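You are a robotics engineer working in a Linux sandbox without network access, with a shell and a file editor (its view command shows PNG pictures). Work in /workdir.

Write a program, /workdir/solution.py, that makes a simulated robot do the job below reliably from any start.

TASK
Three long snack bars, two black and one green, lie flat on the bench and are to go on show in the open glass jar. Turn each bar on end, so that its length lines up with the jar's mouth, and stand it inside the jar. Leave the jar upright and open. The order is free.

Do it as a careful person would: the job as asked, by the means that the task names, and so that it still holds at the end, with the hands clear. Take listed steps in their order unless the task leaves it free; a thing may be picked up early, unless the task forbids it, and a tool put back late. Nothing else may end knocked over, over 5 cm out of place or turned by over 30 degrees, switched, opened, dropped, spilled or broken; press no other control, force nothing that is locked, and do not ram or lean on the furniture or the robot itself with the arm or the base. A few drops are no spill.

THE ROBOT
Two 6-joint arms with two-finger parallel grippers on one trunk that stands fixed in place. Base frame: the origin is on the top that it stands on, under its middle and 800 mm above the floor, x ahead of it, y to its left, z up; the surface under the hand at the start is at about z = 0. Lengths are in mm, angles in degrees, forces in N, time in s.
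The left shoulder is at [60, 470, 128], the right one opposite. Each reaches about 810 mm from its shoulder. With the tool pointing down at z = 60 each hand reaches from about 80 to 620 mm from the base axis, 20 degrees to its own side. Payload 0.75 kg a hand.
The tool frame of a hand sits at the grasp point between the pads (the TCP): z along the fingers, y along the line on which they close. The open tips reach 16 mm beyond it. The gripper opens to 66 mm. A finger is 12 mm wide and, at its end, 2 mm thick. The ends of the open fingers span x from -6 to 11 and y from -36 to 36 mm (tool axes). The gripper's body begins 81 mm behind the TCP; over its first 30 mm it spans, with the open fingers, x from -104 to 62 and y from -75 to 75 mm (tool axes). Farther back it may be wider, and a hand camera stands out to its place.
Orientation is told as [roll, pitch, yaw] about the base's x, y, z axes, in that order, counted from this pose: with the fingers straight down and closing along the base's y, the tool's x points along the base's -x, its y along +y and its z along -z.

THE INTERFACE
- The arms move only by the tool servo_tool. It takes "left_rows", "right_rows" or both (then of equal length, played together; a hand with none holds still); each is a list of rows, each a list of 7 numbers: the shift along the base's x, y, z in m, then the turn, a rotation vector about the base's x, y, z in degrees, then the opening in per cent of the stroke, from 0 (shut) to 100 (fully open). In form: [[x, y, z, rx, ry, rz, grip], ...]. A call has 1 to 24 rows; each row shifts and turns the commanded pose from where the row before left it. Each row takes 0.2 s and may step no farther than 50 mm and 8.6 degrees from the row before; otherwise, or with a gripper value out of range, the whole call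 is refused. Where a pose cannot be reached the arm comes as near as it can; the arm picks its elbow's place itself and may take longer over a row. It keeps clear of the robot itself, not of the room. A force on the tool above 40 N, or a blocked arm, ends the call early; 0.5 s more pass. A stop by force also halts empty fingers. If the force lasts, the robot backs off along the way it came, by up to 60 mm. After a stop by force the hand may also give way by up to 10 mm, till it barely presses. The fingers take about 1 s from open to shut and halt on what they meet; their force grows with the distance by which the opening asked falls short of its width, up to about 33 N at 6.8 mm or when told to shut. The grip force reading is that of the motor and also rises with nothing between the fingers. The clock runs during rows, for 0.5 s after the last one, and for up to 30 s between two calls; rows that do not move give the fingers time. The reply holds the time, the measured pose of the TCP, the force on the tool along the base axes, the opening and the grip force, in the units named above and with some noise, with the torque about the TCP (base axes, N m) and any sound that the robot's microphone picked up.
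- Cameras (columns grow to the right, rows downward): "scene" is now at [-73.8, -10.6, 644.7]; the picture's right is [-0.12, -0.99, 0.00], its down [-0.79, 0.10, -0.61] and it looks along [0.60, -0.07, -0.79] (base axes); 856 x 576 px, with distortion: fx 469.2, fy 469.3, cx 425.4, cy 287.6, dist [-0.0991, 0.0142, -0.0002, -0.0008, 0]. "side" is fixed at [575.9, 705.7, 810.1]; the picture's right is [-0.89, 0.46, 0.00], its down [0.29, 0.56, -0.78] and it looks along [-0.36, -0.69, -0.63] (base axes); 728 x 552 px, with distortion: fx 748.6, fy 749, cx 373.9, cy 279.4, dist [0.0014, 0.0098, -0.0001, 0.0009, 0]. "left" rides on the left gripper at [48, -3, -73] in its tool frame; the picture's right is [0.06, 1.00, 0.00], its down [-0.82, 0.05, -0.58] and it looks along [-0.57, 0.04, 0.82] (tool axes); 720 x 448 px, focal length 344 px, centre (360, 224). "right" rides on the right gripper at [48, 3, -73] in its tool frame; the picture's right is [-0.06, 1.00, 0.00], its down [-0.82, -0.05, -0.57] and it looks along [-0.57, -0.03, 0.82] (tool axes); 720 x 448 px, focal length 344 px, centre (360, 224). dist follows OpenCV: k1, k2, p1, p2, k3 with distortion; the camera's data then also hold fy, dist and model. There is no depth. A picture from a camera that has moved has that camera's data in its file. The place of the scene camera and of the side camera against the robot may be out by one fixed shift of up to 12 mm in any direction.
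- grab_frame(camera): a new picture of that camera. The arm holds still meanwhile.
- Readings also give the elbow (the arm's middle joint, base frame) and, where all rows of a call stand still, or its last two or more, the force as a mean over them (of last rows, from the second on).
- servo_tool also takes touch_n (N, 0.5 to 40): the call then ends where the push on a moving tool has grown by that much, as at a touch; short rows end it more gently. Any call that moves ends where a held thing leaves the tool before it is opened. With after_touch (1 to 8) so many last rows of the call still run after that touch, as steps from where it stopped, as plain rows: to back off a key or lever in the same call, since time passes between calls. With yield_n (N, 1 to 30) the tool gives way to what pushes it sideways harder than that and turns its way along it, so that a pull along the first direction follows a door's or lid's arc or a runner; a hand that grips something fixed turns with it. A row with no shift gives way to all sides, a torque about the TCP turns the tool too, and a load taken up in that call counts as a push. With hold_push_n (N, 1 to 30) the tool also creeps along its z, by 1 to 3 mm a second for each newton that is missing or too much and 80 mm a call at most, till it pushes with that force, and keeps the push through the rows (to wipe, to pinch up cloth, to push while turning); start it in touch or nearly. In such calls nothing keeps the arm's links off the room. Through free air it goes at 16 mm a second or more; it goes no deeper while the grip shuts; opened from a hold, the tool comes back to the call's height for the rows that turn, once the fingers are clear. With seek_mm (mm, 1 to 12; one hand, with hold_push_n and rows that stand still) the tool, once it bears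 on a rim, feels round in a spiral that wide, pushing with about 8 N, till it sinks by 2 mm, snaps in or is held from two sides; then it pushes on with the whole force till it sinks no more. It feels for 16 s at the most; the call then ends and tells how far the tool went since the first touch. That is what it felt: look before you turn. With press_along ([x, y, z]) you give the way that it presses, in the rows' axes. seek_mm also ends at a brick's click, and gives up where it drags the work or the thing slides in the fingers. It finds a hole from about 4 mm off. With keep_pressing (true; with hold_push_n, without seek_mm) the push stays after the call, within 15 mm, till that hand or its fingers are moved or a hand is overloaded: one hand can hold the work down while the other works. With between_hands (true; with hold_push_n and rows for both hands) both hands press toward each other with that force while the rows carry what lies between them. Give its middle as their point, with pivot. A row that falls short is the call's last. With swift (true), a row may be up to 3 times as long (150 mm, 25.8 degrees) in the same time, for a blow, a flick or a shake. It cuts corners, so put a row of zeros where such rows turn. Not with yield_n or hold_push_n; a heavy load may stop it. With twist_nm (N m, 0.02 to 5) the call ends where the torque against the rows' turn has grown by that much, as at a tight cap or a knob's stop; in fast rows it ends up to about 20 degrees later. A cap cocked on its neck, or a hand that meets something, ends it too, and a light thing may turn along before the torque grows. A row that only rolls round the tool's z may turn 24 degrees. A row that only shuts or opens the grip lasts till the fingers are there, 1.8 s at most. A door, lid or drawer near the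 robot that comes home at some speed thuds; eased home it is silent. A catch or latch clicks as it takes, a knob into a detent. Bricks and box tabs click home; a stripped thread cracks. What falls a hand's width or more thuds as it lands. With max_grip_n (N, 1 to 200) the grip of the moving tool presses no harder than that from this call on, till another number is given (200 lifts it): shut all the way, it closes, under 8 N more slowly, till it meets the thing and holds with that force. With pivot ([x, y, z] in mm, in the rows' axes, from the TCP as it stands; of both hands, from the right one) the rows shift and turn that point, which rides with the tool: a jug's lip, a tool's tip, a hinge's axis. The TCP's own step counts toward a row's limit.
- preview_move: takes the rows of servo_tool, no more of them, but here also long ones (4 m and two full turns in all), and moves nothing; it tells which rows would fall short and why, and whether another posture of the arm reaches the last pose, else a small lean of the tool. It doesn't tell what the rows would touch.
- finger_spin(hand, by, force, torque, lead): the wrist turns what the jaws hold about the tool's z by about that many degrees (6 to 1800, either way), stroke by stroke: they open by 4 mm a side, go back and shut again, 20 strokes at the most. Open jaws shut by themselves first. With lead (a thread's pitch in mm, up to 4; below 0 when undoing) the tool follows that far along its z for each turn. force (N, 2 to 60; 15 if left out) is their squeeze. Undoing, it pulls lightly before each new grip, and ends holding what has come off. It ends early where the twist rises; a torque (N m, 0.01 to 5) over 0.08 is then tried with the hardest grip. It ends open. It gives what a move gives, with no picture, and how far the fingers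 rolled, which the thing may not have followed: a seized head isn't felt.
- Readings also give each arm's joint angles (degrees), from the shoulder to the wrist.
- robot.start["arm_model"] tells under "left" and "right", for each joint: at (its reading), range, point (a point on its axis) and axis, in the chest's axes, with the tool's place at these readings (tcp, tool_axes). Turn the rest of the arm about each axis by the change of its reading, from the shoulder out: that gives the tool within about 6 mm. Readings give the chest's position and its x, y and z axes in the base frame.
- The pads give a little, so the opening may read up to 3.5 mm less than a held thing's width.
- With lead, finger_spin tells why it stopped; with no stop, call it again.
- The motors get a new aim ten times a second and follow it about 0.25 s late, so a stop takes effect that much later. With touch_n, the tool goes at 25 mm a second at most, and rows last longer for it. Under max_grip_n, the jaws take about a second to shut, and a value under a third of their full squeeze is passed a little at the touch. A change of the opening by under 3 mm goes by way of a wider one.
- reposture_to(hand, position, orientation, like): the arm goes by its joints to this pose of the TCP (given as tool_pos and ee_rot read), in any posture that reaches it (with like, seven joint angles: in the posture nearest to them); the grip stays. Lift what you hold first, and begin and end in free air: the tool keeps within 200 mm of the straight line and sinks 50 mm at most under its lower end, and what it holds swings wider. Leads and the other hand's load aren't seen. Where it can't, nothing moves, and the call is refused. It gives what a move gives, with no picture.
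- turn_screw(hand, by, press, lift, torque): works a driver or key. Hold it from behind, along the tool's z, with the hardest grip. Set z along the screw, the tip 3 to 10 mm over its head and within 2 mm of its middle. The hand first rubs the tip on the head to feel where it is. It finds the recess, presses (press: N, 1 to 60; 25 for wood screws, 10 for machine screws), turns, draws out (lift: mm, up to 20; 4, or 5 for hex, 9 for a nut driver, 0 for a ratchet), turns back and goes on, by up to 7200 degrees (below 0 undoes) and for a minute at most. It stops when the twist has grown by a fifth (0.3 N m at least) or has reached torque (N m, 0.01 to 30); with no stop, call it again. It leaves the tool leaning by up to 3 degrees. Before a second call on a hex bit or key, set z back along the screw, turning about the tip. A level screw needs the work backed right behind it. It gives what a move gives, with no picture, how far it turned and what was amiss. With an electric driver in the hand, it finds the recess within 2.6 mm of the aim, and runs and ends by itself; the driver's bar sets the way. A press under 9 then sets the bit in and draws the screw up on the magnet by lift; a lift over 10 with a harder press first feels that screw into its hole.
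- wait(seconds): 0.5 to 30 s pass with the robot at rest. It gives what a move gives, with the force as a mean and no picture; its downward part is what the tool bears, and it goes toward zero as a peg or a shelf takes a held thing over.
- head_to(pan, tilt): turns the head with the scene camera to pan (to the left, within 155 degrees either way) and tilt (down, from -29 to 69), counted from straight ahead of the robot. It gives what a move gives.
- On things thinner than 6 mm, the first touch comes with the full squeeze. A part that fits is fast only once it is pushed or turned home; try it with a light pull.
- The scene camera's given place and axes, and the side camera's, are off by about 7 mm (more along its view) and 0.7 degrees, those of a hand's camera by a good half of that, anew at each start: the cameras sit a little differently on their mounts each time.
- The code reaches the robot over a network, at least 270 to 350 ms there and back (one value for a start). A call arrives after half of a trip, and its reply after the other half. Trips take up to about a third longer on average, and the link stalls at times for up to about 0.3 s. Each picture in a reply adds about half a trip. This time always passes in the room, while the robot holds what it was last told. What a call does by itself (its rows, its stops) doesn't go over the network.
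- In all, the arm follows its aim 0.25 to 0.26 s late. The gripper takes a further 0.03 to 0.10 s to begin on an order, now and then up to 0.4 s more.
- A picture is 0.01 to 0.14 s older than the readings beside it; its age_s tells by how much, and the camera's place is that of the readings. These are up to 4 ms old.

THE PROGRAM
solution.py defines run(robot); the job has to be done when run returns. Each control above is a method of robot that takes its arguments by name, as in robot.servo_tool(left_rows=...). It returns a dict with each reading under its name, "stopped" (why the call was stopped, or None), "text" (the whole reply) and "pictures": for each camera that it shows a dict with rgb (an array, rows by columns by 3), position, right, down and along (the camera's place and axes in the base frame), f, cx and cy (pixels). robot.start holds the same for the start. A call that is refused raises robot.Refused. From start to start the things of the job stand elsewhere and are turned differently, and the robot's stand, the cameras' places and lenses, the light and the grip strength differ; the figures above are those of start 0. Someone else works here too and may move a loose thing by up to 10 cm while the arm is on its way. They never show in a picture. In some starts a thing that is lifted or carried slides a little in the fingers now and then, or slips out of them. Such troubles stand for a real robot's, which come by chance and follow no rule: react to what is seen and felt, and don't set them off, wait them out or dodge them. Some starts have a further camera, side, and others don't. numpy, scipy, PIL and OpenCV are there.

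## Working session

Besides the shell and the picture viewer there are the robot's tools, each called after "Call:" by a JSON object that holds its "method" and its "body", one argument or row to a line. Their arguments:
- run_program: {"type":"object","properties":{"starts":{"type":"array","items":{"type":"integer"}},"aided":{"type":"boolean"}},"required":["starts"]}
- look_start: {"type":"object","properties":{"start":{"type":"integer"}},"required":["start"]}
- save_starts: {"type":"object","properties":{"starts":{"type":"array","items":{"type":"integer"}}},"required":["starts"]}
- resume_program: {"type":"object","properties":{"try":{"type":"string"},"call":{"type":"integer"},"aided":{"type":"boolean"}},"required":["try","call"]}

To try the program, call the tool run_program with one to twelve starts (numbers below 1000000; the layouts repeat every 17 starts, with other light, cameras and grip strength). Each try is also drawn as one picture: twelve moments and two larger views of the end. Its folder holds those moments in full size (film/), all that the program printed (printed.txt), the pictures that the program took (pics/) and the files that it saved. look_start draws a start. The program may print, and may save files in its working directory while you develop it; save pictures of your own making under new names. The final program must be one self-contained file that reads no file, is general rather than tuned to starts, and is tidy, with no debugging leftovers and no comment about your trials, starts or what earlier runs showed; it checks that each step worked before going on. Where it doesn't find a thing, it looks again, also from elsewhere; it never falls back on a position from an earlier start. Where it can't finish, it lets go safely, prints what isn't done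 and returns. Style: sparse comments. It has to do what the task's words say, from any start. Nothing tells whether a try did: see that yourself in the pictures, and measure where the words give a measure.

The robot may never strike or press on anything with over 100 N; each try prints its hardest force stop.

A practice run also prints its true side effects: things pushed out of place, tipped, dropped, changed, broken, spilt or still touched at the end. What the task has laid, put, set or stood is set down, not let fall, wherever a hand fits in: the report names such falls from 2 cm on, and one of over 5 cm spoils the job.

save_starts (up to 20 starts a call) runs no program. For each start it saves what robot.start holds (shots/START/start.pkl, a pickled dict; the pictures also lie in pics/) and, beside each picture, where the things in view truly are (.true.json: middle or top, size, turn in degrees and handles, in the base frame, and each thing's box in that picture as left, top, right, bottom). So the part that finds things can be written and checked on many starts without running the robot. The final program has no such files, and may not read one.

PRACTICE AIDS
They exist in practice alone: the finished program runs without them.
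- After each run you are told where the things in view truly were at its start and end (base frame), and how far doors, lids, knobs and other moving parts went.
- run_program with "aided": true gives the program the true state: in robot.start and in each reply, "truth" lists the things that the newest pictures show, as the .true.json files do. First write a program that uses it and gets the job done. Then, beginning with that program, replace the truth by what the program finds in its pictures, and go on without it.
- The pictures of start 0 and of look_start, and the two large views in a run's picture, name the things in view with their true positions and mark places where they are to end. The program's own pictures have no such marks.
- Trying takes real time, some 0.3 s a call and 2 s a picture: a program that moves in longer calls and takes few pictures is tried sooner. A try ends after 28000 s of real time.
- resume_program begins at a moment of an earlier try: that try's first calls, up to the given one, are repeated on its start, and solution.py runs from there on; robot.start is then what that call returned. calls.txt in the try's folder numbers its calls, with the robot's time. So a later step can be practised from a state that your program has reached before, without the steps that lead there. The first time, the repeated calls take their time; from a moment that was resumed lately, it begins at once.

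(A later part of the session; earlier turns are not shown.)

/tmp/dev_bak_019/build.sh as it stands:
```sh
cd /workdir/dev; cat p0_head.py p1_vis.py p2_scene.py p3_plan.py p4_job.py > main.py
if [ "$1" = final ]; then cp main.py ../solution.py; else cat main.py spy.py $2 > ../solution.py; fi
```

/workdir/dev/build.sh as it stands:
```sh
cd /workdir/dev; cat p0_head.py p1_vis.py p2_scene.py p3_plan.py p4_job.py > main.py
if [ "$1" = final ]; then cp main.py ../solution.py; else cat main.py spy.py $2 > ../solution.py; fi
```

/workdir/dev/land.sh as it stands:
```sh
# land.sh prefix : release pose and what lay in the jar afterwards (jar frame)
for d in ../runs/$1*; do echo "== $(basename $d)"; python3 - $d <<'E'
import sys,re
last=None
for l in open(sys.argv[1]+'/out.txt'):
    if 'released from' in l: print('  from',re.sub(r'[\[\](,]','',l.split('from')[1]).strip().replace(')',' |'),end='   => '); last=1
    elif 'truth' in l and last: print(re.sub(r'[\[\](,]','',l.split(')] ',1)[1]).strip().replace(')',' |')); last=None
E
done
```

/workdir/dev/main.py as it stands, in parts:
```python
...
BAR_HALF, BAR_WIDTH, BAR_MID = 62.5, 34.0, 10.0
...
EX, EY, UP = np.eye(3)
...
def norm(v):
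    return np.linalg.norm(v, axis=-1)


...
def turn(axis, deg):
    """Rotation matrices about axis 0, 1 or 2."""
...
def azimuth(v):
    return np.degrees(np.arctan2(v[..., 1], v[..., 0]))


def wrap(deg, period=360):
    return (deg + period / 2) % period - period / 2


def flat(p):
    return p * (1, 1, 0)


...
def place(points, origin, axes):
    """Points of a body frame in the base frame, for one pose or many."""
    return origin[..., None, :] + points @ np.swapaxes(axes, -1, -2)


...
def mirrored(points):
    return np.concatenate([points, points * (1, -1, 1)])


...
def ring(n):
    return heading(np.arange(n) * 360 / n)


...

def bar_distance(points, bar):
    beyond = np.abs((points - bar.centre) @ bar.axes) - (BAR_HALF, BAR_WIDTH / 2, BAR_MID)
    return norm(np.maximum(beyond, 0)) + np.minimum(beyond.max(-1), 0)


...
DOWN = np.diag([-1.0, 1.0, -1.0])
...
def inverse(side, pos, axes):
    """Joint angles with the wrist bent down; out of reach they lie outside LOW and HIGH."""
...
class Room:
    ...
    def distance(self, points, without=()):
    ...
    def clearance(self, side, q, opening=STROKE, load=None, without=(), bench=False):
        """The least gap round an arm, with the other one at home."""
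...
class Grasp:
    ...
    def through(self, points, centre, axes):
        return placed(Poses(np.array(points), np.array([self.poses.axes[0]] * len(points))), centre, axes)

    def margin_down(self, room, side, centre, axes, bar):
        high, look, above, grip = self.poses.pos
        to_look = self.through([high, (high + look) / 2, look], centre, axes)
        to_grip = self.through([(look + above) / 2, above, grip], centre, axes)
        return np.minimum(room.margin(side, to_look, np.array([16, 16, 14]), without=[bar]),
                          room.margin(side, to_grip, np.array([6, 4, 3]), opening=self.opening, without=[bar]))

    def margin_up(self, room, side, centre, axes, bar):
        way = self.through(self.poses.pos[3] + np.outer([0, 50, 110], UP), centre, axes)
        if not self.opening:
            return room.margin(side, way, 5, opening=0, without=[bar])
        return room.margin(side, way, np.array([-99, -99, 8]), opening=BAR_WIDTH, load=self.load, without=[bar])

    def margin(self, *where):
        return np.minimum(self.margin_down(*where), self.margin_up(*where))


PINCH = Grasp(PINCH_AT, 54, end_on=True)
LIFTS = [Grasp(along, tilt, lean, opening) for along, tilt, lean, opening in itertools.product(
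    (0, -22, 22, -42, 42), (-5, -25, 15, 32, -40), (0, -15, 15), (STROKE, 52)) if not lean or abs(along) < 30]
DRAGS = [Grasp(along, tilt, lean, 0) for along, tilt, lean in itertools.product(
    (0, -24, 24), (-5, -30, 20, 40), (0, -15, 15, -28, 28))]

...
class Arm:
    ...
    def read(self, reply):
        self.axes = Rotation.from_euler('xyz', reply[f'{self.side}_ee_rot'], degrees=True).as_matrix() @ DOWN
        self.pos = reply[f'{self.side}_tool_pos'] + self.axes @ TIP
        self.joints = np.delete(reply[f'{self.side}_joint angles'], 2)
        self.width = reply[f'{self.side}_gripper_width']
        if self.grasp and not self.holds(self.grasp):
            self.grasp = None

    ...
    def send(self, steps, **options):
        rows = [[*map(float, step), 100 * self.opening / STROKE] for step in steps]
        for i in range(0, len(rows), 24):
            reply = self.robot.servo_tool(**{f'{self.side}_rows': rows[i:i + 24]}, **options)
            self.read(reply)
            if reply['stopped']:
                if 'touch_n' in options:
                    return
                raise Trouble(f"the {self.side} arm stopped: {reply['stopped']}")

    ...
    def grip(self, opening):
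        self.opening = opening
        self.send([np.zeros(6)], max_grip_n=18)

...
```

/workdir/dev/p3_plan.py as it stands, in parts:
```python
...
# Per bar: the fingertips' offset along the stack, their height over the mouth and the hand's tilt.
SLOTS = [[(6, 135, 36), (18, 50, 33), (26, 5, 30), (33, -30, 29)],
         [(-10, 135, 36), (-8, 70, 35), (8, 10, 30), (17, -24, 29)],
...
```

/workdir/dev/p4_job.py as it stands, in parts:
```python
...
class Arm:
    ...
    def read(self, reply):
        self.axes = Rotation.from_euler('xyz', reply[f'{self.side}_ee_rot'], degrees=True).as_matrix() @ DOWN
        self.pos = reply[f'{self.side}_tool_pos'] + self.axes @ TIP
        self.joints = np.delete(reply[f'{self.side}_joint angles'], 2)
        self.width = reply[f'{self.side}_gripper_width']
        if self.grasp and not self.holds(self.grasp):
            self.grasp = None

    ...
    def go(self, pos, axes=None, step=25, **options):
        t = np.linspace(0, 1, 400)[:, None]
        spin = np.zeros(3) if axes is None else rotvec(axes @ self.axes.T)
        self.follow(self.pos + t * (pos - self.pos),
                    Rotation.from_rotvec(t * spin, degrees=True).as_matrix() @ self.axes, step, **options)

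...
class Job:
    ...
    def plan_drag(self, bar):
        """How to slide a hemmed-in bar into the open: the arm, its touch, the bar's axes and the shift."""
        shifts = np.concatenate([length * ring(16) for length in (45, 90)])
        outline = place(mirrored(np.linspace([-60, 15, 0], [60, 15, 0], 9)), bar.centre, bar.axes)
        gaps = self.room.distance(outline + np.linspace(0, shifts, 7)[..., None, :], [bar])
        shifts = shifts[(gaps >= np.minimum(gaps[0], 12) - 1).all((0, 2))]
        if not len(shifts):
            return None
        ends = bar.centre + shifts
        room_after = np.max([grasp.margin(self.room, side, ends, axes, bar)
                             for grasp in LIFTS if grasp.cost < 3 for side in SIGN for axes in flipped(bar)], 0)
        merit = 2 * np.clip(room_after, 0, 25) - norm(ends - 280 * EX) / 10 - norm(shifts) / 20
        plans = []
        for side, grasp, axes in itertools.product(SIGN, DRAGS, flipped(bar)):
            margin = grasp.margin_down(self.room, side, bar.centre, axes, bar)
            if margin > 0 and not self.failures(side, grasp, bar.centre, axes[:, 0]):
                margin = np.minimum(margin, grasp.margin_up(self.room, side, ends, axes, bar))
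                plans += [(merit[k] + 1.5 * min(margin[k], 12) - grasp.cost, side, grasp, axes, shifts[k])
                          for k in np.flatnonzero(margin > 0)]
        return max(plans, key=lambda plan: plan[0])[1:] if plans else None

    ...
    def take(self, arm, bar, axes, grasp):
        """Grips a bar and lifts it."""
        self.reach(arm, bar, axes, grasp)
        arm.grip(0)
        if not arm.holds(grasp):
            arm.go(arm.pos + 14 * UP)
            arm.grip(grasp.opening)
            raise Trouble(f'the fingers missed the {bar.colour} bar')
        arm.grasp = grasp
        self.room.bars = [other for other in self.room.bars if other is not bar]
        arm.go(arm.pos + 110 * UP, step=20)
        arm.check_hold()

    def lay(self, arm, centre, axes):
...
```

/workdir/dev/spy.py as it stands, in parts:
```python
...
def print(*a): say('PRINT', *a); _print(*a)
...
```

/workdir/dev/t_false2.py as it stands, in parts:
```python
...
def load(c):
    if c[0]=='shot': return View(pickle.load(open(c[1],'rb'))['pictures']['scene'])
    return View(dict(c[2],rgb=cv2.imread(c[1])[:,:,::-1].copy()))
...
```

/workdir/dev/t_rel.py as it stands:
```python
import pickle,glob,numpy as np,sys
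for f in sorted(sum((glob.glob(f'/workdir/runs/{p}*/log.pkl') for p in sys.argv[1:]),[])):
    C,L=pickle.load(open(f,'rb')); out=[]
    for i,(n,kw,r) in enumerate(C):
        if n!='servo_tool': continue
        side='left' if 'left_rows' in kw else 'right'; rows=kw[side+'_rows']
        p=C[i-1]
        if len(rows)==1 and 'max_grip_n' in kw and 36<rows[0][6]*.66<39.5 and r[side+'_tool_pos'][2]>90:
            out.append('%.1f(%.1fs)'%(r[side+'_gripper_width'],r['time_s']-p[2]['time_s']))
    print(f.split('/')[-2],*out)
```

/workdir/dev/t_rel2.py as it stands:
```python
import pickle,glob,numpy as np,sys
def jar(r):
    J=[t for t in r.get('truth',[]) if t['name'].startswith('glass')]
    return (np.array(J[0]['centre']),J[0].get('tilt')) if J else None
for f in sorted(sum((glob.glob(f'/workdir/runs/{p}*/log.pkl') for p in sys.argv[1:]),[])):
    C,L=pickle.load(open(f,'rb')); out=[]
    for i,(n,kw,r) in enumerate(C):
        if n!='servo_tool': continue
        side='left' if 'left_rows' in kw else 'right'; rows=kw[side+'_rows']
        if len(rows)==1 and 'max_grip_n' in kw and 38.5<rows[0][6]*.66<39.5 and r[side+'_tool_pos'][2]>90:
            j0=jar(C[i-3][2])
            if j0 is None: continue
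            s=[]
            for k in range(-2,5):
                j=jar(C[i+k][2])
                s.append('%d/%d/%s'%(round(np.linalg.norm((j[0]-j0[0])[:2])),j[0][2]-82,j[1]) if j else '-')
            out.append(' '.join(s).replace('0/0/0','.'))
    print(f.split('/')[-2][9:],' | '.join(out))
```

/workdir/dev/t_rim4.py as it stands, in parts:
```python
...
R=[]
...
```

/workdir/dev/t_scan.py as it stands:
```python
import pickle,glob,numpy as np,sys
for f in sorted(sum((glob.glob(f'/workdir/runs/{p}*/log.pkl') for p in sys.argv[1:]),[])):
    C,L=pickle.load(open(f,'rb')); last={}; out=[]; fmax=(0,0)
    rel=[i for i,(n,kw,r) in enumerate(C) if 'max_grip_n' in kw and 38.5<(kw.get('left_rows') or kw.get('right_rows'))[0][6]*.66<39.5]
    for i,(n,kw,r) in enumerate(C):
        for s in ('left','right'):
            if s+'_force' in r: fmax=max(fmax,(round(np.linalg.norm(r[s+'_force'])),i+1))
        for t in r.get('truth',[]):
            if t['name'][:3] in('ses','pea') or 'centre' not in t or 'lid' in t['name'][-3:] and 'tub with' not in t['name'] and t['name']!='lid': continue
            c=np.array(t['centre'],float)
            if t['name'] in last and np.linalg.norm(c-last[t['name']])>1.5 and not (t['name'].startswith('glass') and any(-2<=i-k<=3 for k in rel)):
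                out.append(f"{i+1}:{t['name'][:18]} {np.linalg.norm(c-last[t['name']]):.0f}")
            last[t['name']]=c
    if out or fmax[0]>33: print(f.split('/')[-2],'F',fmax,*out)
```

View /tmp/a.png

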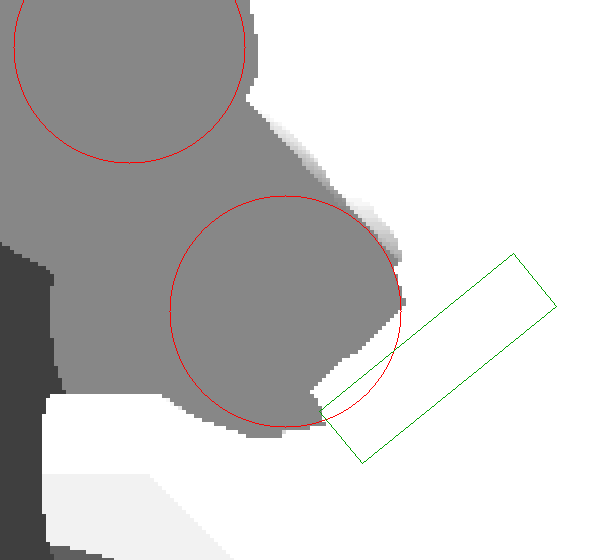

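```bash
cd /workdir/dev; python3 - <<'E'
def sub(p, old, new):
    s=open(p).read(); assert s.count(old)==1,(p,old,s.count(old)); open(p,'w').write(s.replace(old,new))
sub('p2_scene.py','''def bar_distance(points, bar):''','''def bar_outline(bar):
    return place(mirrored(np.linspace([-60, 15, 0], [60, 15, 0], 9)), bar.centre, bar.axes)


def bar_distance(points, bar):''')
sub('p4_job.py','''        outline = place(mirrored(np.linspace([-60, 15, 0], [60, 15, 0], 9)), bar.centre, bar.axes)
        gaps = self.room.distance(outline + np''','''        gaps = self.room.distance(bar_outline(bar) + np''')
sub('p3_plan.py','''        return np.minimum(self.margin_down(*where), self.margin_up(*where))
''','''        return np.minimum(self.margin_down(*where), self.margin_up(*where))

    def way_out(self, room, side, centre, axes):
        """The small shift that gives the hand and the gripped bar the most room."""
        shifts = 16 * ring(12) + 10 * UP
        q = inverse(side, *self.through(self.poses.pos[3] + shifts, centre, axes))
        return axes @ shifts[room.clearance(side, q, BAR_WIDTH, self.load).argmax()]
''')
sub('p4_job.py','''        self.room.bars = [other for other in self.room.bars if other is not bar]
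''','''        self.room.bars = [other for other in self.room.bars if other is not bar]
        if self.room.distance(bar_outline(bar)).min() < 15:  # a lid may overhang it
            arm.go(arm.pos + grasp.way_out(self.room, arm.side, bar.centre, axes), step=8)
''')
E
sh build.sh; awk 'length>120' main.py
```

```text
(no output)
```

Call:
{"method": "run_program", "body": {
  "starts": [1021,2024],
  "aided": true
}}

```text
start 1021: the program ran to its end; ended at 499 s after 226 calls; force stops 0; side effects: none; picture: runs/042_start1021/film.png
truly, at the start (base frame, mm): sesame bar middle [52.0, -145.0, 10.0], turned 167.0 degrees; glass storage jar middle [157.0, 33.0, 82.0], turned 129.0 degrees; pea stick pack middle [221.0, 281.0, 10.0], turned -141.0 degrees; sesame bar middle [272.0, -243.0, 10.0], turned -15.0 degrees; purple tub lid middle [376.0, 435.0, 64.0], turned -77.0 degrees; green tub lid middle [244.0, 357.0, 64.0], turned -74.0 degrees; ink pad middle [606.0, 475.0, 438.0], turned -90.0 degrees; tub with the purple lid middle [376.0, 435.0, 33.0], turned -77.0 degrees; tub with the green lid middle [244.0, 357.0, 33.0], turned -74.0 degrees; sweet scoop middle [243.0, 565.0, 21.0], turned 2.0 degrees; stock card middle [586.0, 630.0, 430.0], turned -90.0 degrees; steel mixing bowl middle [524.0, 460.0, 40.0], turned -90.0 degrees; tub with the white lid middle [606.0, 320.0, 463.0], turned -90.0 degrees; white tub lid middle [606.0, 320.0, 494.0], turned -90.0 degrees; tongs middle [326.0, 690.0, 15.0], turned 0.0 degrees; spray bottle trigger middle [404.0, 850.0, 225.0], turned to -0.0 degrees (shut 0.0, open 20.0)
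truly, at the end (base frame, mm): sesame bar middle [147.0, 28.0, 67.0], turned -37.0 degrees; glass storage jar middle [157.0, 33.0, 82.0], turned 129.0 degrees; pea stick pack middle [162.0, 42.0, 67.0], turned 145.0 degrees; sesame bar middle [174.0, 58.0, 67.0], turned 145.0 degrees; ink pad middle [606.0, 475.0, 438.0], turned -90.0 degrees; shop scale middle [370.0, -530.0, 210.0], turned -90.0 degrees; purple tub lid middle [376.0, 435.0, 64.0], turned -77.0 degrees; green tub lid middle [248.0, 361.0, 64.0], turned -75.0 degrees; shop scale tare button middle [226.0, -590.0, 64.0], slid to -0.0 (shut 0.0, open 2.0); stock card middle [586.0, 630.0, 430.0], turned -90.0 degrees; tub with the white lid middle [606.0, 320.0, 463.0], turned -90.0 degrees; tub with the purple lid middle [376.0, 435.0, 33.0], turned -77.0 degrees; white tub lid middle [606.0, 320.0, 494.0], turned -90.0 degrees; tub with the green lid middle [248.0, 361.0, 33.0], turned -75.0 degrees; sweet scoop middle [243.0, 565.0, 21.0], turned 2.0 degrees; steel mixing bowl middle [524.0, 460.0, 40.0], turned -90.0 degrees
truly, parts that move: spray bottle trigger turns from 0 (shut) to 20 (open) degrees: -0 at the start, -0 to -0 on the way, -0 at the end; shop scale tare button slides from 0 (shut) to 2 (open) mm: -0 at the start, -0 to -0 on the way, -0 at the end; power key of the label printer slides from 0 (shut) to 2 (open) mm: -0 at the start, -0 to -0 on the way, -0 at the end; green sweets key of the label printer slides from 0 (shut) to 2 (open) mm: -0 at the start, -0 to -0 on the way, -0 at the end; lid of the label printer turns from 0 (shut) to 105 (open) degrees: -0 at the start, -0 to -0 on the way, -0 at the end; top drawer slides from 0 (shut) to 695 (open) mm: 0 at the start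, 0 to 0 on the way, 0 at the end
the black bar is not seen where it was
the black bar is not seen where it was
the right arm stopped: stopped in row 6 (right hand): the held thing left the tool; the commanded pose is now the measured one

start 2024: the program ran to its end; ended at 375 s after 186 calls; force stops 0; side effects: none; picture: runs/042_start2024/film.png
truly, at the start (base frame, mm): sesame bar middle [52.0, -145.0, 10.0], turned 167.0 degrees; glass storage jar middle [157.0, 33.0, 82.0], turned 129.0 degrees; pea stick pack middle [221.0, 281.0, 10.0], turned -141.0 degrees; sesame bar middle [272.0, -243.0, 10.0], turned -15.0 degrees; purple tub lid middle [376.0, 435.0, 64.0], turned -77.0 degrees; green tub lid middle [244.0, 357.0, 64.0], turned -74.0 degrees; tub with the purple lid middle [376.0, 435.0, 33.0], turned -77.0 degrees; tub with the green lid middle [244.0, 357.0, 33.0], turned -74.0 degrees; sweet scoop middle [243.0, 565.0, 21.0], turned 2.0 degrees; steel mixing bowl middle [524.0, 460.0, 40.0], turned -90.0 degrees; tongs middle [326.0, 690.0, 15.0], turned 0.0 degrees; spray bottle trigger middle [404.0, 850.0, 225.0], turned to -0.0 degrees (shut 0.0, open 20.0); shop scale middle [370.0, -530.0, 210.0], turned -90.0 degrees
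truly, at the end (base frame, mm): sesame bar middle [156.0, 33.0, 94.0], turned -53.0 degrees; glass storage jar middle [157.0, 33.0, 82.0], turned 130.0 degrees; pea stick pack middle [131.0, 15.0, 68.0], turned -54.0 degrees; sesame bar middle [160.0, 36.0, 54.0], turned 120.0 degrees; shop scale middle [370.0, -530.0, 210.0], turned -90.0 degrees; purple tub lid middle [376.0, 435.0, 64.0], turned -77.0 degrees; green tub lid middle [244.0, 357.0, 64.0], turned -74.0 degrees; shop scale tare button middle [226.0, -590.0, 64.0], slid to -0.0 (shut 0.0, open 2.0); tub with the purple lid middle [376.0, 435.0, 33.0], turned -77.0 degrees; tub with the green lid middle [244.0, 357.0, 33.0], turned -74.0 degrees; sweet scoop middle [243.0, 565.0, 21.0], turned 2.0 degrees; steel mixing bowl middle [524.0, 460.0, 40.0], turned -90.0 degrees; tongs middle [326.0, 690.0, 15.0], turned 0.0 degrees; spray bottle trigger middle [404.0, 850.0, 225.0], turned to -0.0 degrees (shut 0.0, open 20.0); power key of the label printer middle [280.0, -782.0, 89.0], slid to -0.0 (shut 0.0, open 2.0); green sweets key of the label printer middle [280.0, -820.0, 89.0], slid to -0.0 (shut 0.0, open 2.0)
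truly, parts that move: spray bottle trigger turns from 0 (shut) to 20 (open) degrees: -0 at the start, -0 to -0 on the way, -0 at the end; shop scale tare button slides from 0 (shut) to 2 (open) mm: -0 at the start, -0 to -0 on the way, -0 at the end; top drawer slides from 0 (shut) to 695 (open) mm: 0 at the start, 0 to 0 on the way, 0 at the end; left bench cupboard door turns from 0 (shut) to 108 (open) degrees: 0 at the start, 0 to 0 on the way, 0 at the end; power key of the label printer slides from 0 (shut) to 2 (open) mm: -0 at the start, -0 to -0 on the way, -0 at the end; green sweets key of the label printer slides from 0 (shut) to 2 (open) mm: -0 at the start, -0 to -0 on the way, -0 at the end
the left arm stopped: stopped in row 6 (left hand): the held thing left the tool; the commanded pose is now the measured one
the left arm stopped: stopped in row 2 (left hand): the held thing left the tool; the commanded pose is now the measured one
```

```bash
cd /workdir/dev; sh build.sh final; R=$(ls ../runs | tail -1 | cut -c1-3); python3 t_rel.py $R; python3 t_rel2.py $R; python3 t_scan.py $R; sh land.sh $R
```

```text
042_start1021 39.2(1.3s) 39.3(1.3s) 38.6(1.2s)
042_start2024 39.4(1.6s) 39.0(1.3s) 38.8(2.2s)
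1021 . . . . . . . | . . . . . . . | . . . . . . .
2024 . . . . . . . | . . . . . . . | . . . . . . .
042_start1021 F (23, 154) 83:tub with the green 6
== 042_start1021
  from 17 3 117 4 85 |   => 29 8 67 13 83 |
  from 29 8 67 13 83 |   => 29 8 67 13 83 |
  from -3 1 122 4 85 | 29 8 67 13 83 |   => 10 4 67 15 82 | 29 8 67 15 82 |
  from -21 0 133 -6 85 | 10 4 67 15 82 | 29 8 67 15 82 |   => -11 3 67 13 82 | 10 4 67 15 82 | 29 8 67 15 82 |
== 042_start2024
  from 21 0 120 -1 85 |   => 0 0 51 -13 133 |
  from 0 0 51 -13 133 |   => 0 0 51 -13 133 |
  from 4 0 127 3 91 | -1 -1 51 -12 133 |   => 29 -3 73 -5 101 | -1 -2 52 -11 132 |
  from -9 1 130 4 99 | 29 -3 73 -5 101 | -1 -2 52 -10 132 |   => 1 -1 94 -3 112 | 31 -3 68 -4 95 | -4 0 54 -10 128 |
```

```bash
cd /workdir/dev; cat > t_land.py <<'E'
import pickle,glob,numpy as np,sys
from main import *
rows=[]
for f in sorted(sum((glob.glob(f'/workdir/runs/{p}*/log.pkl') for p in sys.argv[2:]),[])):
    C,L=pickle.load(open(f,'rb')); k=0
    for i,(n,kw,r) in enumerate(C):
        if n!='servo_tool' or 'truth' not in r: continue
        side='left' if 'left_rows' in kw else 'right'; R=kw[side+'_rows']
        if len(R)==1 and 'max_grip_n' in kw and 38.5<R[0][6]*.66<45 and r[side+'_tool_pos'][2]>90:
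            H=Rotation.from_euler('xyz',r[side+'_ee_rot'],degrees=True).as_matrix()@DOWN; az=azimuth(H[:,0]); A=turn(2,az)
            def bars(r):
                J=[t for t in r['truth'] if t['name'].startswith('glass')]
                if not J: return []
                J=flat(np.array(J[0]['centre']))
                return [(*((np.array(t['centre'])-J)@A).round().astype(int).tolist(),round(wrap(t['yaw']+90-az,180)),t['tilt']) for t in r['truth'] if t['name'][:3] in('ses','pea') and norm(flat(t['centre']-J))<60]
            b0=bars(C[i-1][2])
            if b0: rows.append((k,f.split('/')[-2].replace('_start',':'),max(b0,key=lambda b:b[2]),sorted(bars(r)),sorted(bars(C[i+3][2])),round(np.degrees(np.arccos(-H[2,2])))))
            k+=1
fm=lambda b:'x%3d y%3d z%3d w%3d t%3d'%b
for r in sorted(rows,key=lambda r:(r[0],r[1][:2]>'03',r[2][4])):
    if str(r[0]) in sys.argv[1]: print(r[0],r[1],fm(r[2]),'->',fm(r[3][0]) if r[3] else '','' if not r[3] or not r[4] or abs(r[3][0][4]-r[4][0][4])<3 else '-> '+fm(r[4][0]))
E
python3 t_land.py 0 024 026 028 030 033 041 042; python3 t_land.py 12 041 042
```

```text
0 024:1028 x 22 y -6 z 80 w  0 t 76 -> x 25 y -6 z 66 w  3 t 76 
0 024:1020 x 19 y  4 z 78 w 11 t 78 -> x 23 y  5 z 65 w 16 t 73 
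0 024:1021 x 20 y  3 z 78 w -1 t 79 -> x 25 y  3 z 66 w -2 t 76 
0 024:1025 x 22 y  1 z 78 w  3 t 79 -> x 27 y  3 z 67 w  1 t 77 
0 024:1026 x 22 y -1 z 77 w 14 t 79 -> x 23 y  1 z 68 w 16 t 80 -> x 26 y  4 z 66 w 12 t 76
0 026:1049 x 20 y  3 z 78 w  1 t 79 -> x 27 y  3 z 66 w  3 t 75 
0 028:1067 x 20 y -3 z 80 w -6 t 79 -> x 27 y -5 z 66 w -8 t 77 
0 024:1027 x 21 y  0 z 72 w  2 t 80 -> x 26 y  0 z 66 w  0 t 76 
0 024:1032 x 21 y  4 z 75 w  1 t 80 -> x 26 y  3 z 65 w  2 t 75 
0 024:1033 x 21 y -3 z 77 w -7 t 80 -> x 26 y -5 z 66 w -4 t 77 
0 028:1070 x 22 y  1 z 78 w  5 t 80 -> x 27 y  3 z 67 w  5 t 77 
0 033:2005 x 25 y  0 z 75 w  4 t 80 -> x 29 y  1 z 67 w  1 t 77 
0 024:1022 x 26 y  1 z 72 w  4 t 82 -> x 29 y  3 z 67 w  4 t 80 
0 026:1052 x 23 y -8 z 81 w -6 t 82 -> x 29 y-12 z 72 w -9 t 83 
0 028:1062 x 28 y -4 z 80 w -1 t 82 -> x 31 y -1 z 68 w -2 t 84 
0 028:1069 x 24 y  4 z 80 w  2 t 82 -> x 28 y  5 z 68 w  5 t 79 
0 030:1071 x 22 y  4 z 73 w  9 t 82 -> x 28 y  5 z 66 w 10 t 77 
0 030:1083 x 24 y  1 z 82 w  7 t 82 -> x 28 y  2 z 66 w  4 t 78 
0 030:1105 x 22 y  5 z 81 w 11 t 82 -> x 28 y  7 z 67 w 16 t 79 
0 033:2002 x 24 y -2 z 78 w -7 t 82 -> x 28 y -5 z 66 w -9 t 78 
0 026:1040 x 23 y  0 z 77 w -1 t 83 -> x 29 y  0 z 67 w  0 t 80 
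0 026:1041 x 25 y  1 z 80 w -1 t 83 -> x 31 y  0 z 67 w  1 t 81 
0 026:1045 x 29 y -4 z 80 w -2 t 83 -> x 31 y -2 z 67 w -4 t 82 
0 026:1046 x 24 y -3 z 80 w  1 t 83 -> x 27 y -8 z 67 w -5 t 80 
0 026:1048 x 25 y -1 z 81 w -1 t 83 -> x 30 y -1 z 68 w  2 t 84 
0 028:1054 x 18 y  9 z 83 w 13 t 83 -> x 24 y 13 z 67 w 15 t 78 
0 028:1059 x 23 y  1 z 79 w  4 t 83 -> x 27 y  6 z 66 w 10 t 77 
0 030:1088 x 25 y  1 z 78 w  9 t 83 -> x 31 y  0 z 67 w  6 t 82 
0 024:1030 x 24 y  4 z 78 w  2 t 84 -> x 26 y  2 z 68 w  3 t 84 -> x 31 y  4 z 67 w  3 t 80
0 026:1037 x 17 y  8 z 88 w 14 t 85 -> x 25 y 11 z 66 w 23 t 76 
0 026:1051 x 30 y  2 z 76 w  3 t 85 -> x 32 y  1 z 67 w  2 t 83 
0 026:1053 x 24 y  3 z 71 w  0 t 86 -> x 26 y  3 z 68 w  0 t 85 -> x 29 y  4 z 67 w  0 t 82
0 041:1052 x 20 y  4 z 87 w  2 t 81 -> x 23 y-17 z 67 w-53 t 83 
0 041:1053 x 24 y -1 z 86 w  1 t 82 -> x 27 y  3 z 66 w  8 t 77 
0 041:1054 x 21 y  4 z 89 w 13 t 82 -> x 29 y  7 z 67 w  8 t 82 
0 041:1037 x 22 y  4 z 90 w 11 t 83 -> x 29 y 10 z 67 w 21 t 82 
0 041:2030 x 24 y  1 z 88 w  0 t 83 -> x 30 y -3 z 67 w -7 t 81 
0 042:1021 x 24 y  6 z 84 w  7 t 83 -> x 29 y  9 z 67 w 15 t 83 
0 042:2024 x 25 y  1 z 84 w  0 t 84 -> x  0 y  0 z 51 w-12 t133 
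1 041:1053 x  3 y  0 z 93 w  5 t 79 -> x  5 y  2 z 65 w  7 t 74 
1 041:1052 x  3 y  2 z 94 w  5 t 81 -> x 17 y 18 z 66 w 28 t 75 
1 041:1054 x  4 y  1 z 92 w  5 t 82 -> x  6 y  1 z 66 w 14 t 78 
1 041:1037 x  6 y  4 z 91 w  6 t 83 -> x  6 y 10 z 67 w 20 t 80 
1 041:2030 x  3 y -2 z 91 w -2 t 83 -> x  8 y -2 z 67 w -7 t 80 
1 042:1021 x  5 y  1 z 91 w  7 t 83 -> x  9 y  4 z 67 w 17 t 82 
1 042:2024 x 21 y  1 z 94 w  6 t100 -> x -1 y -2 z 52 w-10 t132 
2 041:1052 x-16 y -1 z100 w  6 t 78 -> x -1 y  4 z 66 w 27 t 75 
2 041:1054 x-15 y  0 z102 w  6 t 79 -> x-15 y 12 z 66 w -1 t 77 
2 041:1037 x-16 y  0 z100 w  5 t 80 -> x-19 y 15 z 66 w 19 t 79 
2 041:1053 x-15 y  1 z100 w -1 t 80 -> x-16 y 16 z 68 w -1 t 75 
2 042:1021 x-12 y  2 z105 w -4 t 82 -> x-12 y  2 z 67 w 14 t 82 
2 041:2030 x-14 y  0 z103 w  1 t 99 -> x-14 y-15 z 67 w -3 t100 
2 042:2024 x  5 y  3 z104 w  8 t104 -> x -4 y  0 z 54 w -9 t128 
```

```bash
cd /workdir/dev; sed -i 's/(26, 5, 30), (33, -30, 29)\]/(26, 5, 29), (33, -32, 25.5)]/' p3_plan.py; grep -n -A3 "^SLOTS" p3_plan.py; sh build.sh
```

```text
213:SLOTS = [[(6, 135, 36), (18, 50, 33), (26, 5, 29), (33, -32, 25.5)],
214-         [(-10, 135, 36), (-8, 70, 35), (8, 10, 30), (17, -24, 29)],
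215-         [(-22, 135, 36), (-22, 60, 35), (-12, 15, 30), (-3, -17, 27)]]
216-STEEP = (0, 6, 12, 18)
```

Call:
{"method": "run_program", "body": {
  "starts": [2024,1052,1053,1051],
  "aided": true
}}

```text
start 2024: the program ran to its end; ended at 317 s after 161 calls; force stops 0; side effects: none; picture: runs/043_start2024/film.png
truly, at the start (base frame, mm): sesame bar middle [52.0, -145.0, 10.0], turned 167.0 degrees; glass storage jar middle [157.0, 33.0, 82.0], turned 129.0 degrees; pea stick pack middle [221.0, 281.0, 10.0], turned -141.0 degrees; sesame bar middle [272.0, -243.0, 10.0], turned -15.0 degrees; purple tub lid middle [376.0, 435.0, 64.0], turned -77.0 degrees; green tub lid middle [244.0, 357.0, 64.0], turned -74.0 degrees; tub with the purple lid middle [376.0, 435.0, 33.0], turned -77.0 degrees; tub with the green lid middle [244.0, 357.0, 33.0], turned -74.0 degrees; sweet scoop middle [243.0, 565.0, 21.0], turned 2.0 degrees; steel mixing bowl middle [524.0, 460.0, 40.0], turned -90.0 degrees; tongs middle [326.0, 690.0, 15.0], turned 0.0 degrees; spray bottle trigger middle [404.0, 850.0, 225.0], turned to -0.0 degrees (shut 0.0, open 20.0); shop scale middle [370.0, -530.0, 210.0], turned -90.0 degrees
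truly, at the end (base frame, mm): sesame bar middle [155.0, 30.0, 64.0], turned -47.0 degrees; glass storage jar middle [157.0, 33.0, 82.0], turned 129.0 degrees; pea stick pack middle [170.0, 45.0, 63.0], turned -44.0 degrees; sesame bar middle [131.0, 9.0, 68.0], turned 133.0 degrees; purple tub lid middle [376.0, 435.0, 64.0], turned -77.0 degrees; shop scale middle [370.0, -530.0, 210.0], turned -90.0 degrees; green tub lid middle [244.0, 357.0, 64.0], turned -74.0 degrees; shop scale tare button middle [226.0, -590.0, 64.0], slid to -0.0 (shut 0.0, open 2.0); tub with the purple lid middle [376.0, 435.0, 33.0], turned -77.0 degrees; tub with the green lid middle [244.0, 357.0, 33.0], turned -74.0 degrees; sweet scoop middle [243.0, 565.0, 21.0], turned 2.0 degrees; steel mixing bowl middle [524.0, 460.0, 40.0], turned -90.0 degrees; tongs middle [326.0, 690.0, 15.0], turned 0.0 degrees; spray bottle trigger middle [404.0, 850.0, 225.0], turned to -0.0 degrees (shut 0.0, open 20.0); power key of the label printer middle [280.0, -782.0, 89.0], slid to -0.0 (shut 0.0, open 2.0); green sweets key of the label printer middle [280.0, -820.0, 89.0], slid to -0.0 (shut 0.0, open 2.0)
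truly, parts that move: spray bottle trigger turns from 0 (shut) to 20 (open) degrees: -0 at the start, -0 to -0 on the way, -0 at the end; shop scale tare button slides from 0 (shut) to 2 (open) mm: -0 at the start, -0 to -0 on the way, -0 at the end; top drawer slides from 0 (shut) to 695 (open) mm: 0 at the start, 0 to 0 on the way, 0 at the end; left bench cupboard door turns from 0 (shut) to 108 (open) degrees: 0 at the start, 0 to 0 on the way, 0 at the end; power key of the label printer slides from 0 (shut) to 2 (open) mm: -0 at the start, -0 to -0 on the way, -0 at the end; green sweets key of the label printer slides from 0 (shut) to 2 (open) mm: -0 at the start, -0 to -0 on the way, -0 at the end
the green bar is not seen where it was

start 1052: the program ran to its end; ended at 254 s after 122 calls; force stops 0; side effects: none; picture: runs/043_start1052/film.png
truly, at the start (base frame, mm): sesame bar middle [168.0, -232.0, 10.0], turned 92.0 degrees; glass storage jar middle [196.0, -145.0, 82.0], turned -88.0 degrees; pea stick pack middle [304.0, 88.0, 10.0], turned -133.0 degrees; sesame bar middle [437.0, -391.0, 10.0], turned 25.0 degrees; stock card middle [586.0, 530.0, 430.0], turned -90.0 degrees; spray bottle trigger middle [403.0, 750.0, 225.0], turned to -0.0 degrees (shut 0.0, open 20.0); ink pad middle [606.0, 375.0, 438.0], turned -90.0 degrees; sweet scoop middle [300.0, 377.0, 21.0], turned 2.0 degrees; tongs middle [326.0, 590.0, 15.0], turned 0.0 degrees; purple tub lid middle [370.0, 242.0, 64.0], turned -90.0 degrees; green tub lid middle [230.0, 242.0, 64.0], turned -90.0 degrees; tub with the purple lid middle [370.0, 242.0, 33.0], turned -90.0 degrees; tub with the green lid middle [230.0, 242.0, 33.0], turned -90.0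 degrees; spray bottle middle [440.0, 750.0, 135.0], turned 0.0 degrees; tub with the white lid middle [606.0, 220.0, 463.0], turned -90.0 degrees; white tub lid middle [606.0, 220.0, 494.0], turned -90.0 degrees
truly, at the end (base frame, mm): sesame bar middle [171.0, -134.0, 75.0], turned -98.0 degrees; glass storage jar middle [196.0, -144.0, 82.0], turned -89.0 degrees; pea stick pack middle [192.0, -146.0, 60.0], turned -103.0 degrees; sesame bar middle [222.0, -151.0, 66.0], turned -103.0 degrees; stock card middle [586.0, 530.0, 430.0], turned -90.0 degrees; ink pad middle [606.0, 375.0, 438.0], turned -90.0 degrees; shop scale middle [370.0, -630.0, 210.0], turned -90.0 degrees; spray bottle trigger middle [403.0, 750.0, 225.0], turned to -0.0 degrees (shut 0.0, open 20.0); shop scale tare button middle [226.0, -690.0, 64.0], slid to -0.0 (shut 0.0, open 2.0); sweet scoop middle [300.0, 377.0, 21.0], turned 2.0 degrees; tongs middle [326.0, 590.0, 15.0], turned 0.0 degrees; purple tub lid middle [370.0, 242.0, 64.0], turned -90.0 degrees; green tub lid middle [230.0, 242.0, 64.0], turned -90.0 degrees; tub with the white lid middle [606.0, 220.0, 463.0], turned -90.0 degrees; white tub lid middle [606.0, 220.0, 494.0], turned -90.0 degrees; spray bottle middle [440.0, 750.0, 135.0], turned 0.0 degrees
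truly, parts that move: spray bottle trigger turns from 0 (shut) to 20 (open) degrees: -0 at the start, -0 to -0 on the way, -0 at the end; shop scale tare button slides from 0 (shut) to 2 (open) mm: -0 at the start, -0 to -0 on the way, -0 at the end
the black bar is not seen where it was

start 1053: the program ran to its end; ended at 305 s after 148 calls; force stops 0; side effects: none; picture: runs/043_start1053/film.png
truly, at the start (base frame, mm): sesame bar middle [163.0, 130.0, 10.0], turned -116.0 degrees; glass storage jar middle [179.0, 283.0, 82.0], turned 23.0 degrees; pea stick pack middle [242.0, 436.0, 10.0], turned 128.0 degrees; sesame bar middle [413.0, 103.0, 10.0], turned 2.0 degrees; power key of the label printer middle [280.0, -482.0, 89.0], slid to -0.0 (shut 0.0, open 2.0); green sweets key of the label printer middle [280.0, -520.0, 89.0], slid to -0.0 (shut 0.0, open 2.0); lid of the label printer middle [374.0, -520.0, 92.0], turned to -0.0 degrees (shut 0.0, open 105.0); purple sweets key of the label printer middle [280.0, -558.0, 89.0], slid to -0.0 (shut 0.0, open 2.0); label printer middle [323.0, -520.0, 44.0], turned -90.0 degrees; shop scale tare button middle [226.0, -290.0, 64.0], slid to -0.0 (shut 0.0, open 2.0); shop scale middle [370.0, -230.0, 210.0], turned -90.0 degrees; purple tub lid middle [268.0, 730.0, 64.0], turned -90.0 degrees; lid middle [550.0, 320.0, 13.0], turned -90.0 degrees; label printer cord middle [609.0, -571.0, 24.0]; tub with the purple lid middle [268.0, 730.0, 33.0], turned -90.0 degrees
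truly, at the end (base frame, mm): sesame bar middle [169.0, 239.0, 68.0], turned -6.0 degrees; glass storage jar middle [174.0, 274.0, 82.0], turned 17.0 degrees; pea stick pack middle [190.0, 269.0, 89.0], turned 174.0 degrees; sesame bar middle [175.0, 280.0, 56.0], turned -179.0 degrees; power key of the label printer middle [280.0, -482.0, 89.0], slid to -0.0 (shut 0.0, open 2.0); green sweets key of the label printer middle [280.0, -520.0, 89.0], slid to -0.0 (shut 0.0, open 2.0); lid of the label printer middle [374.0, -520.0, 92.0], turned to -0.0 degrees (shut 0.0, open 105.0); purple sweets key of the label printer middle [280.0, -558.0, 89.0], slid to -0.0 (shut 0.0, open 2.0); label printer middle [323.0, -520.0, 44.0], turned -90.0 degrees; shop scale tare button middle [226.0, -290.0, 64.0], slid to -0.0 (shut 0.0, open 2.0); shop scale middle [370.0, -230.0, 210.0], turned -90.0 degrees; purple tub lid middle [268.0, 730.0, 64.0], turned -90.0 degrees; tub with the purple lid middle [268.0, 730.0, 33.0], turned -90.0 degrees; green tub lid middle [128.0, 730.0, 64.0], turned -90.0 degrees; lid middle [550.0, 320.0, 13.0], turned -90.0 degrees; label printer cord middle [609.0, -571.0, 24.0]
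truly, parts that move: power key of the label printer slides from 0 (shut) to 2 (open) mm: -0 at the start, -0 to -0 on the way, -0 at the end; green sweets key of the label printer slides from 0 (shut) to 2 (open) mm: -0 at the start, -0 to -0 on the way, -0 at the end; lid of the label printer turns from 0 (shut) to 105 (open) degrees: -0 at the start, -0 to -0 on the way, -0 at the end; purple sweets key of the label printer slides from 0 (shut) to 2 (open) mm: -0 at the start, -0 to -0 on the way, -0 at the end; shop scale tare button slides from 0 (shut) to 2 (open) mm: -0 at the start, -0 to -0 on the way, -0 at the end
the left arm stopped: stopped in row 6 (left hand): the held thing left the tool; the commanded pose is now the measured one

start 1051: the program ran to its end; ended at 331 s after 155 calls; force stops 0; side effects: none; picture: runs/043_start1051/film.png
truly, at the start (base frame, mm): sesame bar middle [177.0, 80.0, 10.0], turned -113.0 degrees; glass storage jar middle [382.0, 220.0, 82.0], turned -16.0 degrees; pea stick pack middle [113.0, 307.0, 10.0], turned -30.0 degrees; sesame bar middle [305.0, -98.0, 10.0], turned -102.0 degrees; power key of the label printer middle [280.0, -582.0, 89.0], slid to -0.0 (shut 0.0, open 2.0); green sweets key of the label printer middle [280.0, -620.0, 89.0], slid to -0.0 (shut 0.0, open 2.0); shop scale tare button middle [226.0, -390.0, 64.0], slid to -0.0 (shut 0.0, open 2.0); lid of the label printer middle [374.0, -620.0, 92.0], turned to -0.0 degrees (shut 0.0, open 105.0); shop scale middle [370.0, -330.0, 210.0], turned -90.0 degrees; purple sweets key of the label printer middle [280.0, -658.0, 89.0], slid to -0.0 (shut 0.0, open 2.0); label roll middle [372.0, -620.0, 61.0],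 turned -90.0 degrees; label printer middle [323.0, -620.0, 44.0], turned -90.0 degrees; purple tub lid middle [283.0, 630.0, 64.0], turned -90.0 degrees; green tub lid middle [143.0, 630.0, 64.0], turned -90.0 degrees; shop scale plug middle [718.0, -480.0, 160.0], turned -90.0 degrees; tub with the purple lid middle [283.0, 630.0, 33.0], turned -90.0 degrees
truly, at the end (base frame, mm): sesame bar middle [410.0, 214.0, 66.0], turned 79.0 degrees; glass storage jar middle [383.0, 220.0, 82.0], turned -17.0 degrees; pea stick pack middle [368.0, 212.0, 66.0], turned 79.0 degrees; sesame bar middle [389.0, 212.0, 66.0], turned 79.0 degrees; power key of the label printer middle [280.0, -582.0, 89.0], slid to -0.0 (shut 0.0, open 2.0); green sweets key of the label printer middle [280.0, -620.0, 89.0], slid to -0.0 (shut 0.0, open 2.0); shop scale tare button middle [226.0, -390.0, 64.0], slid to -0.0 (shut 0.0, open 2.0); lid of the label printer middle [374.0, -620.0, 92.0], turned to -0.0 degrees (shut 0.0, open 105.0); shop scale middle [370.0, -330.0, 210.0], turned -90.0 degrees; purple sweets key of the label printer middle [280.0, -658.0, 89.0], slid to -0.0 (shut 0.0, open 2.0); label roll middle [372.0, -620.0, 61.0], turned -90.0 degrees; purple tub lid middle [283.0, 630.0, 64.0], turned -90.0 degrees; label printer middle [323.0, -620.0, 44.0], turned -90.0 degrees; green tub lid middle [143.0, 630.0, 64.0], turned -90.0 degrees; tub with the purple lid middle [283.0, 630.0, 33.0], turned -90.0 degrees; tub with the green lid middle [143.0, 630.0, 33.0], turned -90.0 degrees
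truly, parts that move: power key of the label printer slides from 0 (shut) to 2 (open) mm: -0 at the start, -0 to -0 on the way, -0 at the end; green sweets key of the label printer slides from 0 (shut) to 2 (open) mm: -0 at the start, -0 to -0 on the way, -0 at the end; shop scale tare button slides from 0 (shut) to 2 (open) mm: -0 at the start, -0 to -0 on the way, -0 at the end; lid of the label printer turns from 0 (shut) to 105 (open) degrees: -0 at the start, -0 to -0 on the way, -0 at the end; purple sweets key of the label printer slides from 0 (shut) to 2 (open) mm: -0 at the start, -0 to -0 on the way, -0 at the end
the left arm stopped: stopped in row 6 (left hand): the held thing left the tool; the commanded pose is now the measured one
the left arm stopped: stopped in row 1 (left hand): the held thing left the tool; the commanded pose is now the measured one
```

```bash
cd /workdir/dev; sh build.sh final; R=$(ls ../runs | tail -1 | cut -c1-3); python3 t_rel.py $R; python3 t_rel2.py $R; python3 t_scan.py $R; python3 t_land.py 012 $R
```

```text
043_start1051 39.4(1.5s) 39.1(1.3s) 39.2(1.3s)
043_start1052 38.8(1.6s) 39.3(1.2s) 38.9(1.3s)
043_start1053 39.3(1.4s) 38.8(1.6s) 38.9(1.2s)
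043_start2024 39.3(1.3s) 38.9(1.3s) 38.6(1.5s)
1051 . . 1/0/0 1/0/0 1/0/0 1/0/0 1/0/0 | . . . . . . . | . . . . . . .
1052 . . 1/0/0 1/0/0 1/0/0 1/0/0 1/0/0 | . . . . . . . | . . . . . . .
1053 . . 2/0/0 2/0/0 2/0/0 2/0/0 2/0/0 | 3/0/0 8/0/0 7/0/0 8/0/0 8/0/0 8/0/0 8/0/0 | . . 1/0/0 2/0/0 2/0/0 2/0/0 2/0/0
2024 . . . . . . . | . . . . . . . | . . . . . . .
0 043:1053 x 19 y  2 z 87 w  5 t 76 -> x 21 y  6 z 65 w 12 t 72 
0 043:1052 x 18 y  1 z 84 w  0 t 78 -> x 23 y -9 z 65 w-14 t 74 
0 043:2024 x 17 y  0 z 83 w  0 t 80 -> x 30 y  2 z 67 w  1 t 80 
0 043:1051 x 23 y -3 z 88 w  3 t 81 -> x 27 y -5 z 67 w -8 t 79 
1 043:1052 x  4 y  0 z 94 w  5 t 80 -> x -8 y -6 z 59 w-14 t 58 
1 043:2024 x  7 y  1 z 96 w  2 t 83 -> x-11 y  0 z 60 w  7 t120 
1 043:1051 x  7 y -1 z 91 w  2 t 84 -> x  6 y -8 z 66 w-11 t 78 
1 043:1053 x 11 y  1 z 94 w  0 t 94 -> x -3 y  1 z 55 w  6 t129 
2 043:1051 x-15 y -3 z 96 w  1 t 80 -> x-15 y -8 z 66 w-10 t 78 
2 043:1052 x-19 y -3 z102 w  3 t 80 -> x-25 y 10 z 75 w -7 t 75 
2 043:2024 x  2 y  0 z104 w  8 t 98 -> x-18 y -1 z 63 w  7 t113 
2 043:1053 x  7 y  2 z100 w  7 t104 -> x -5 y  1 z 56 w  3 t126 
```

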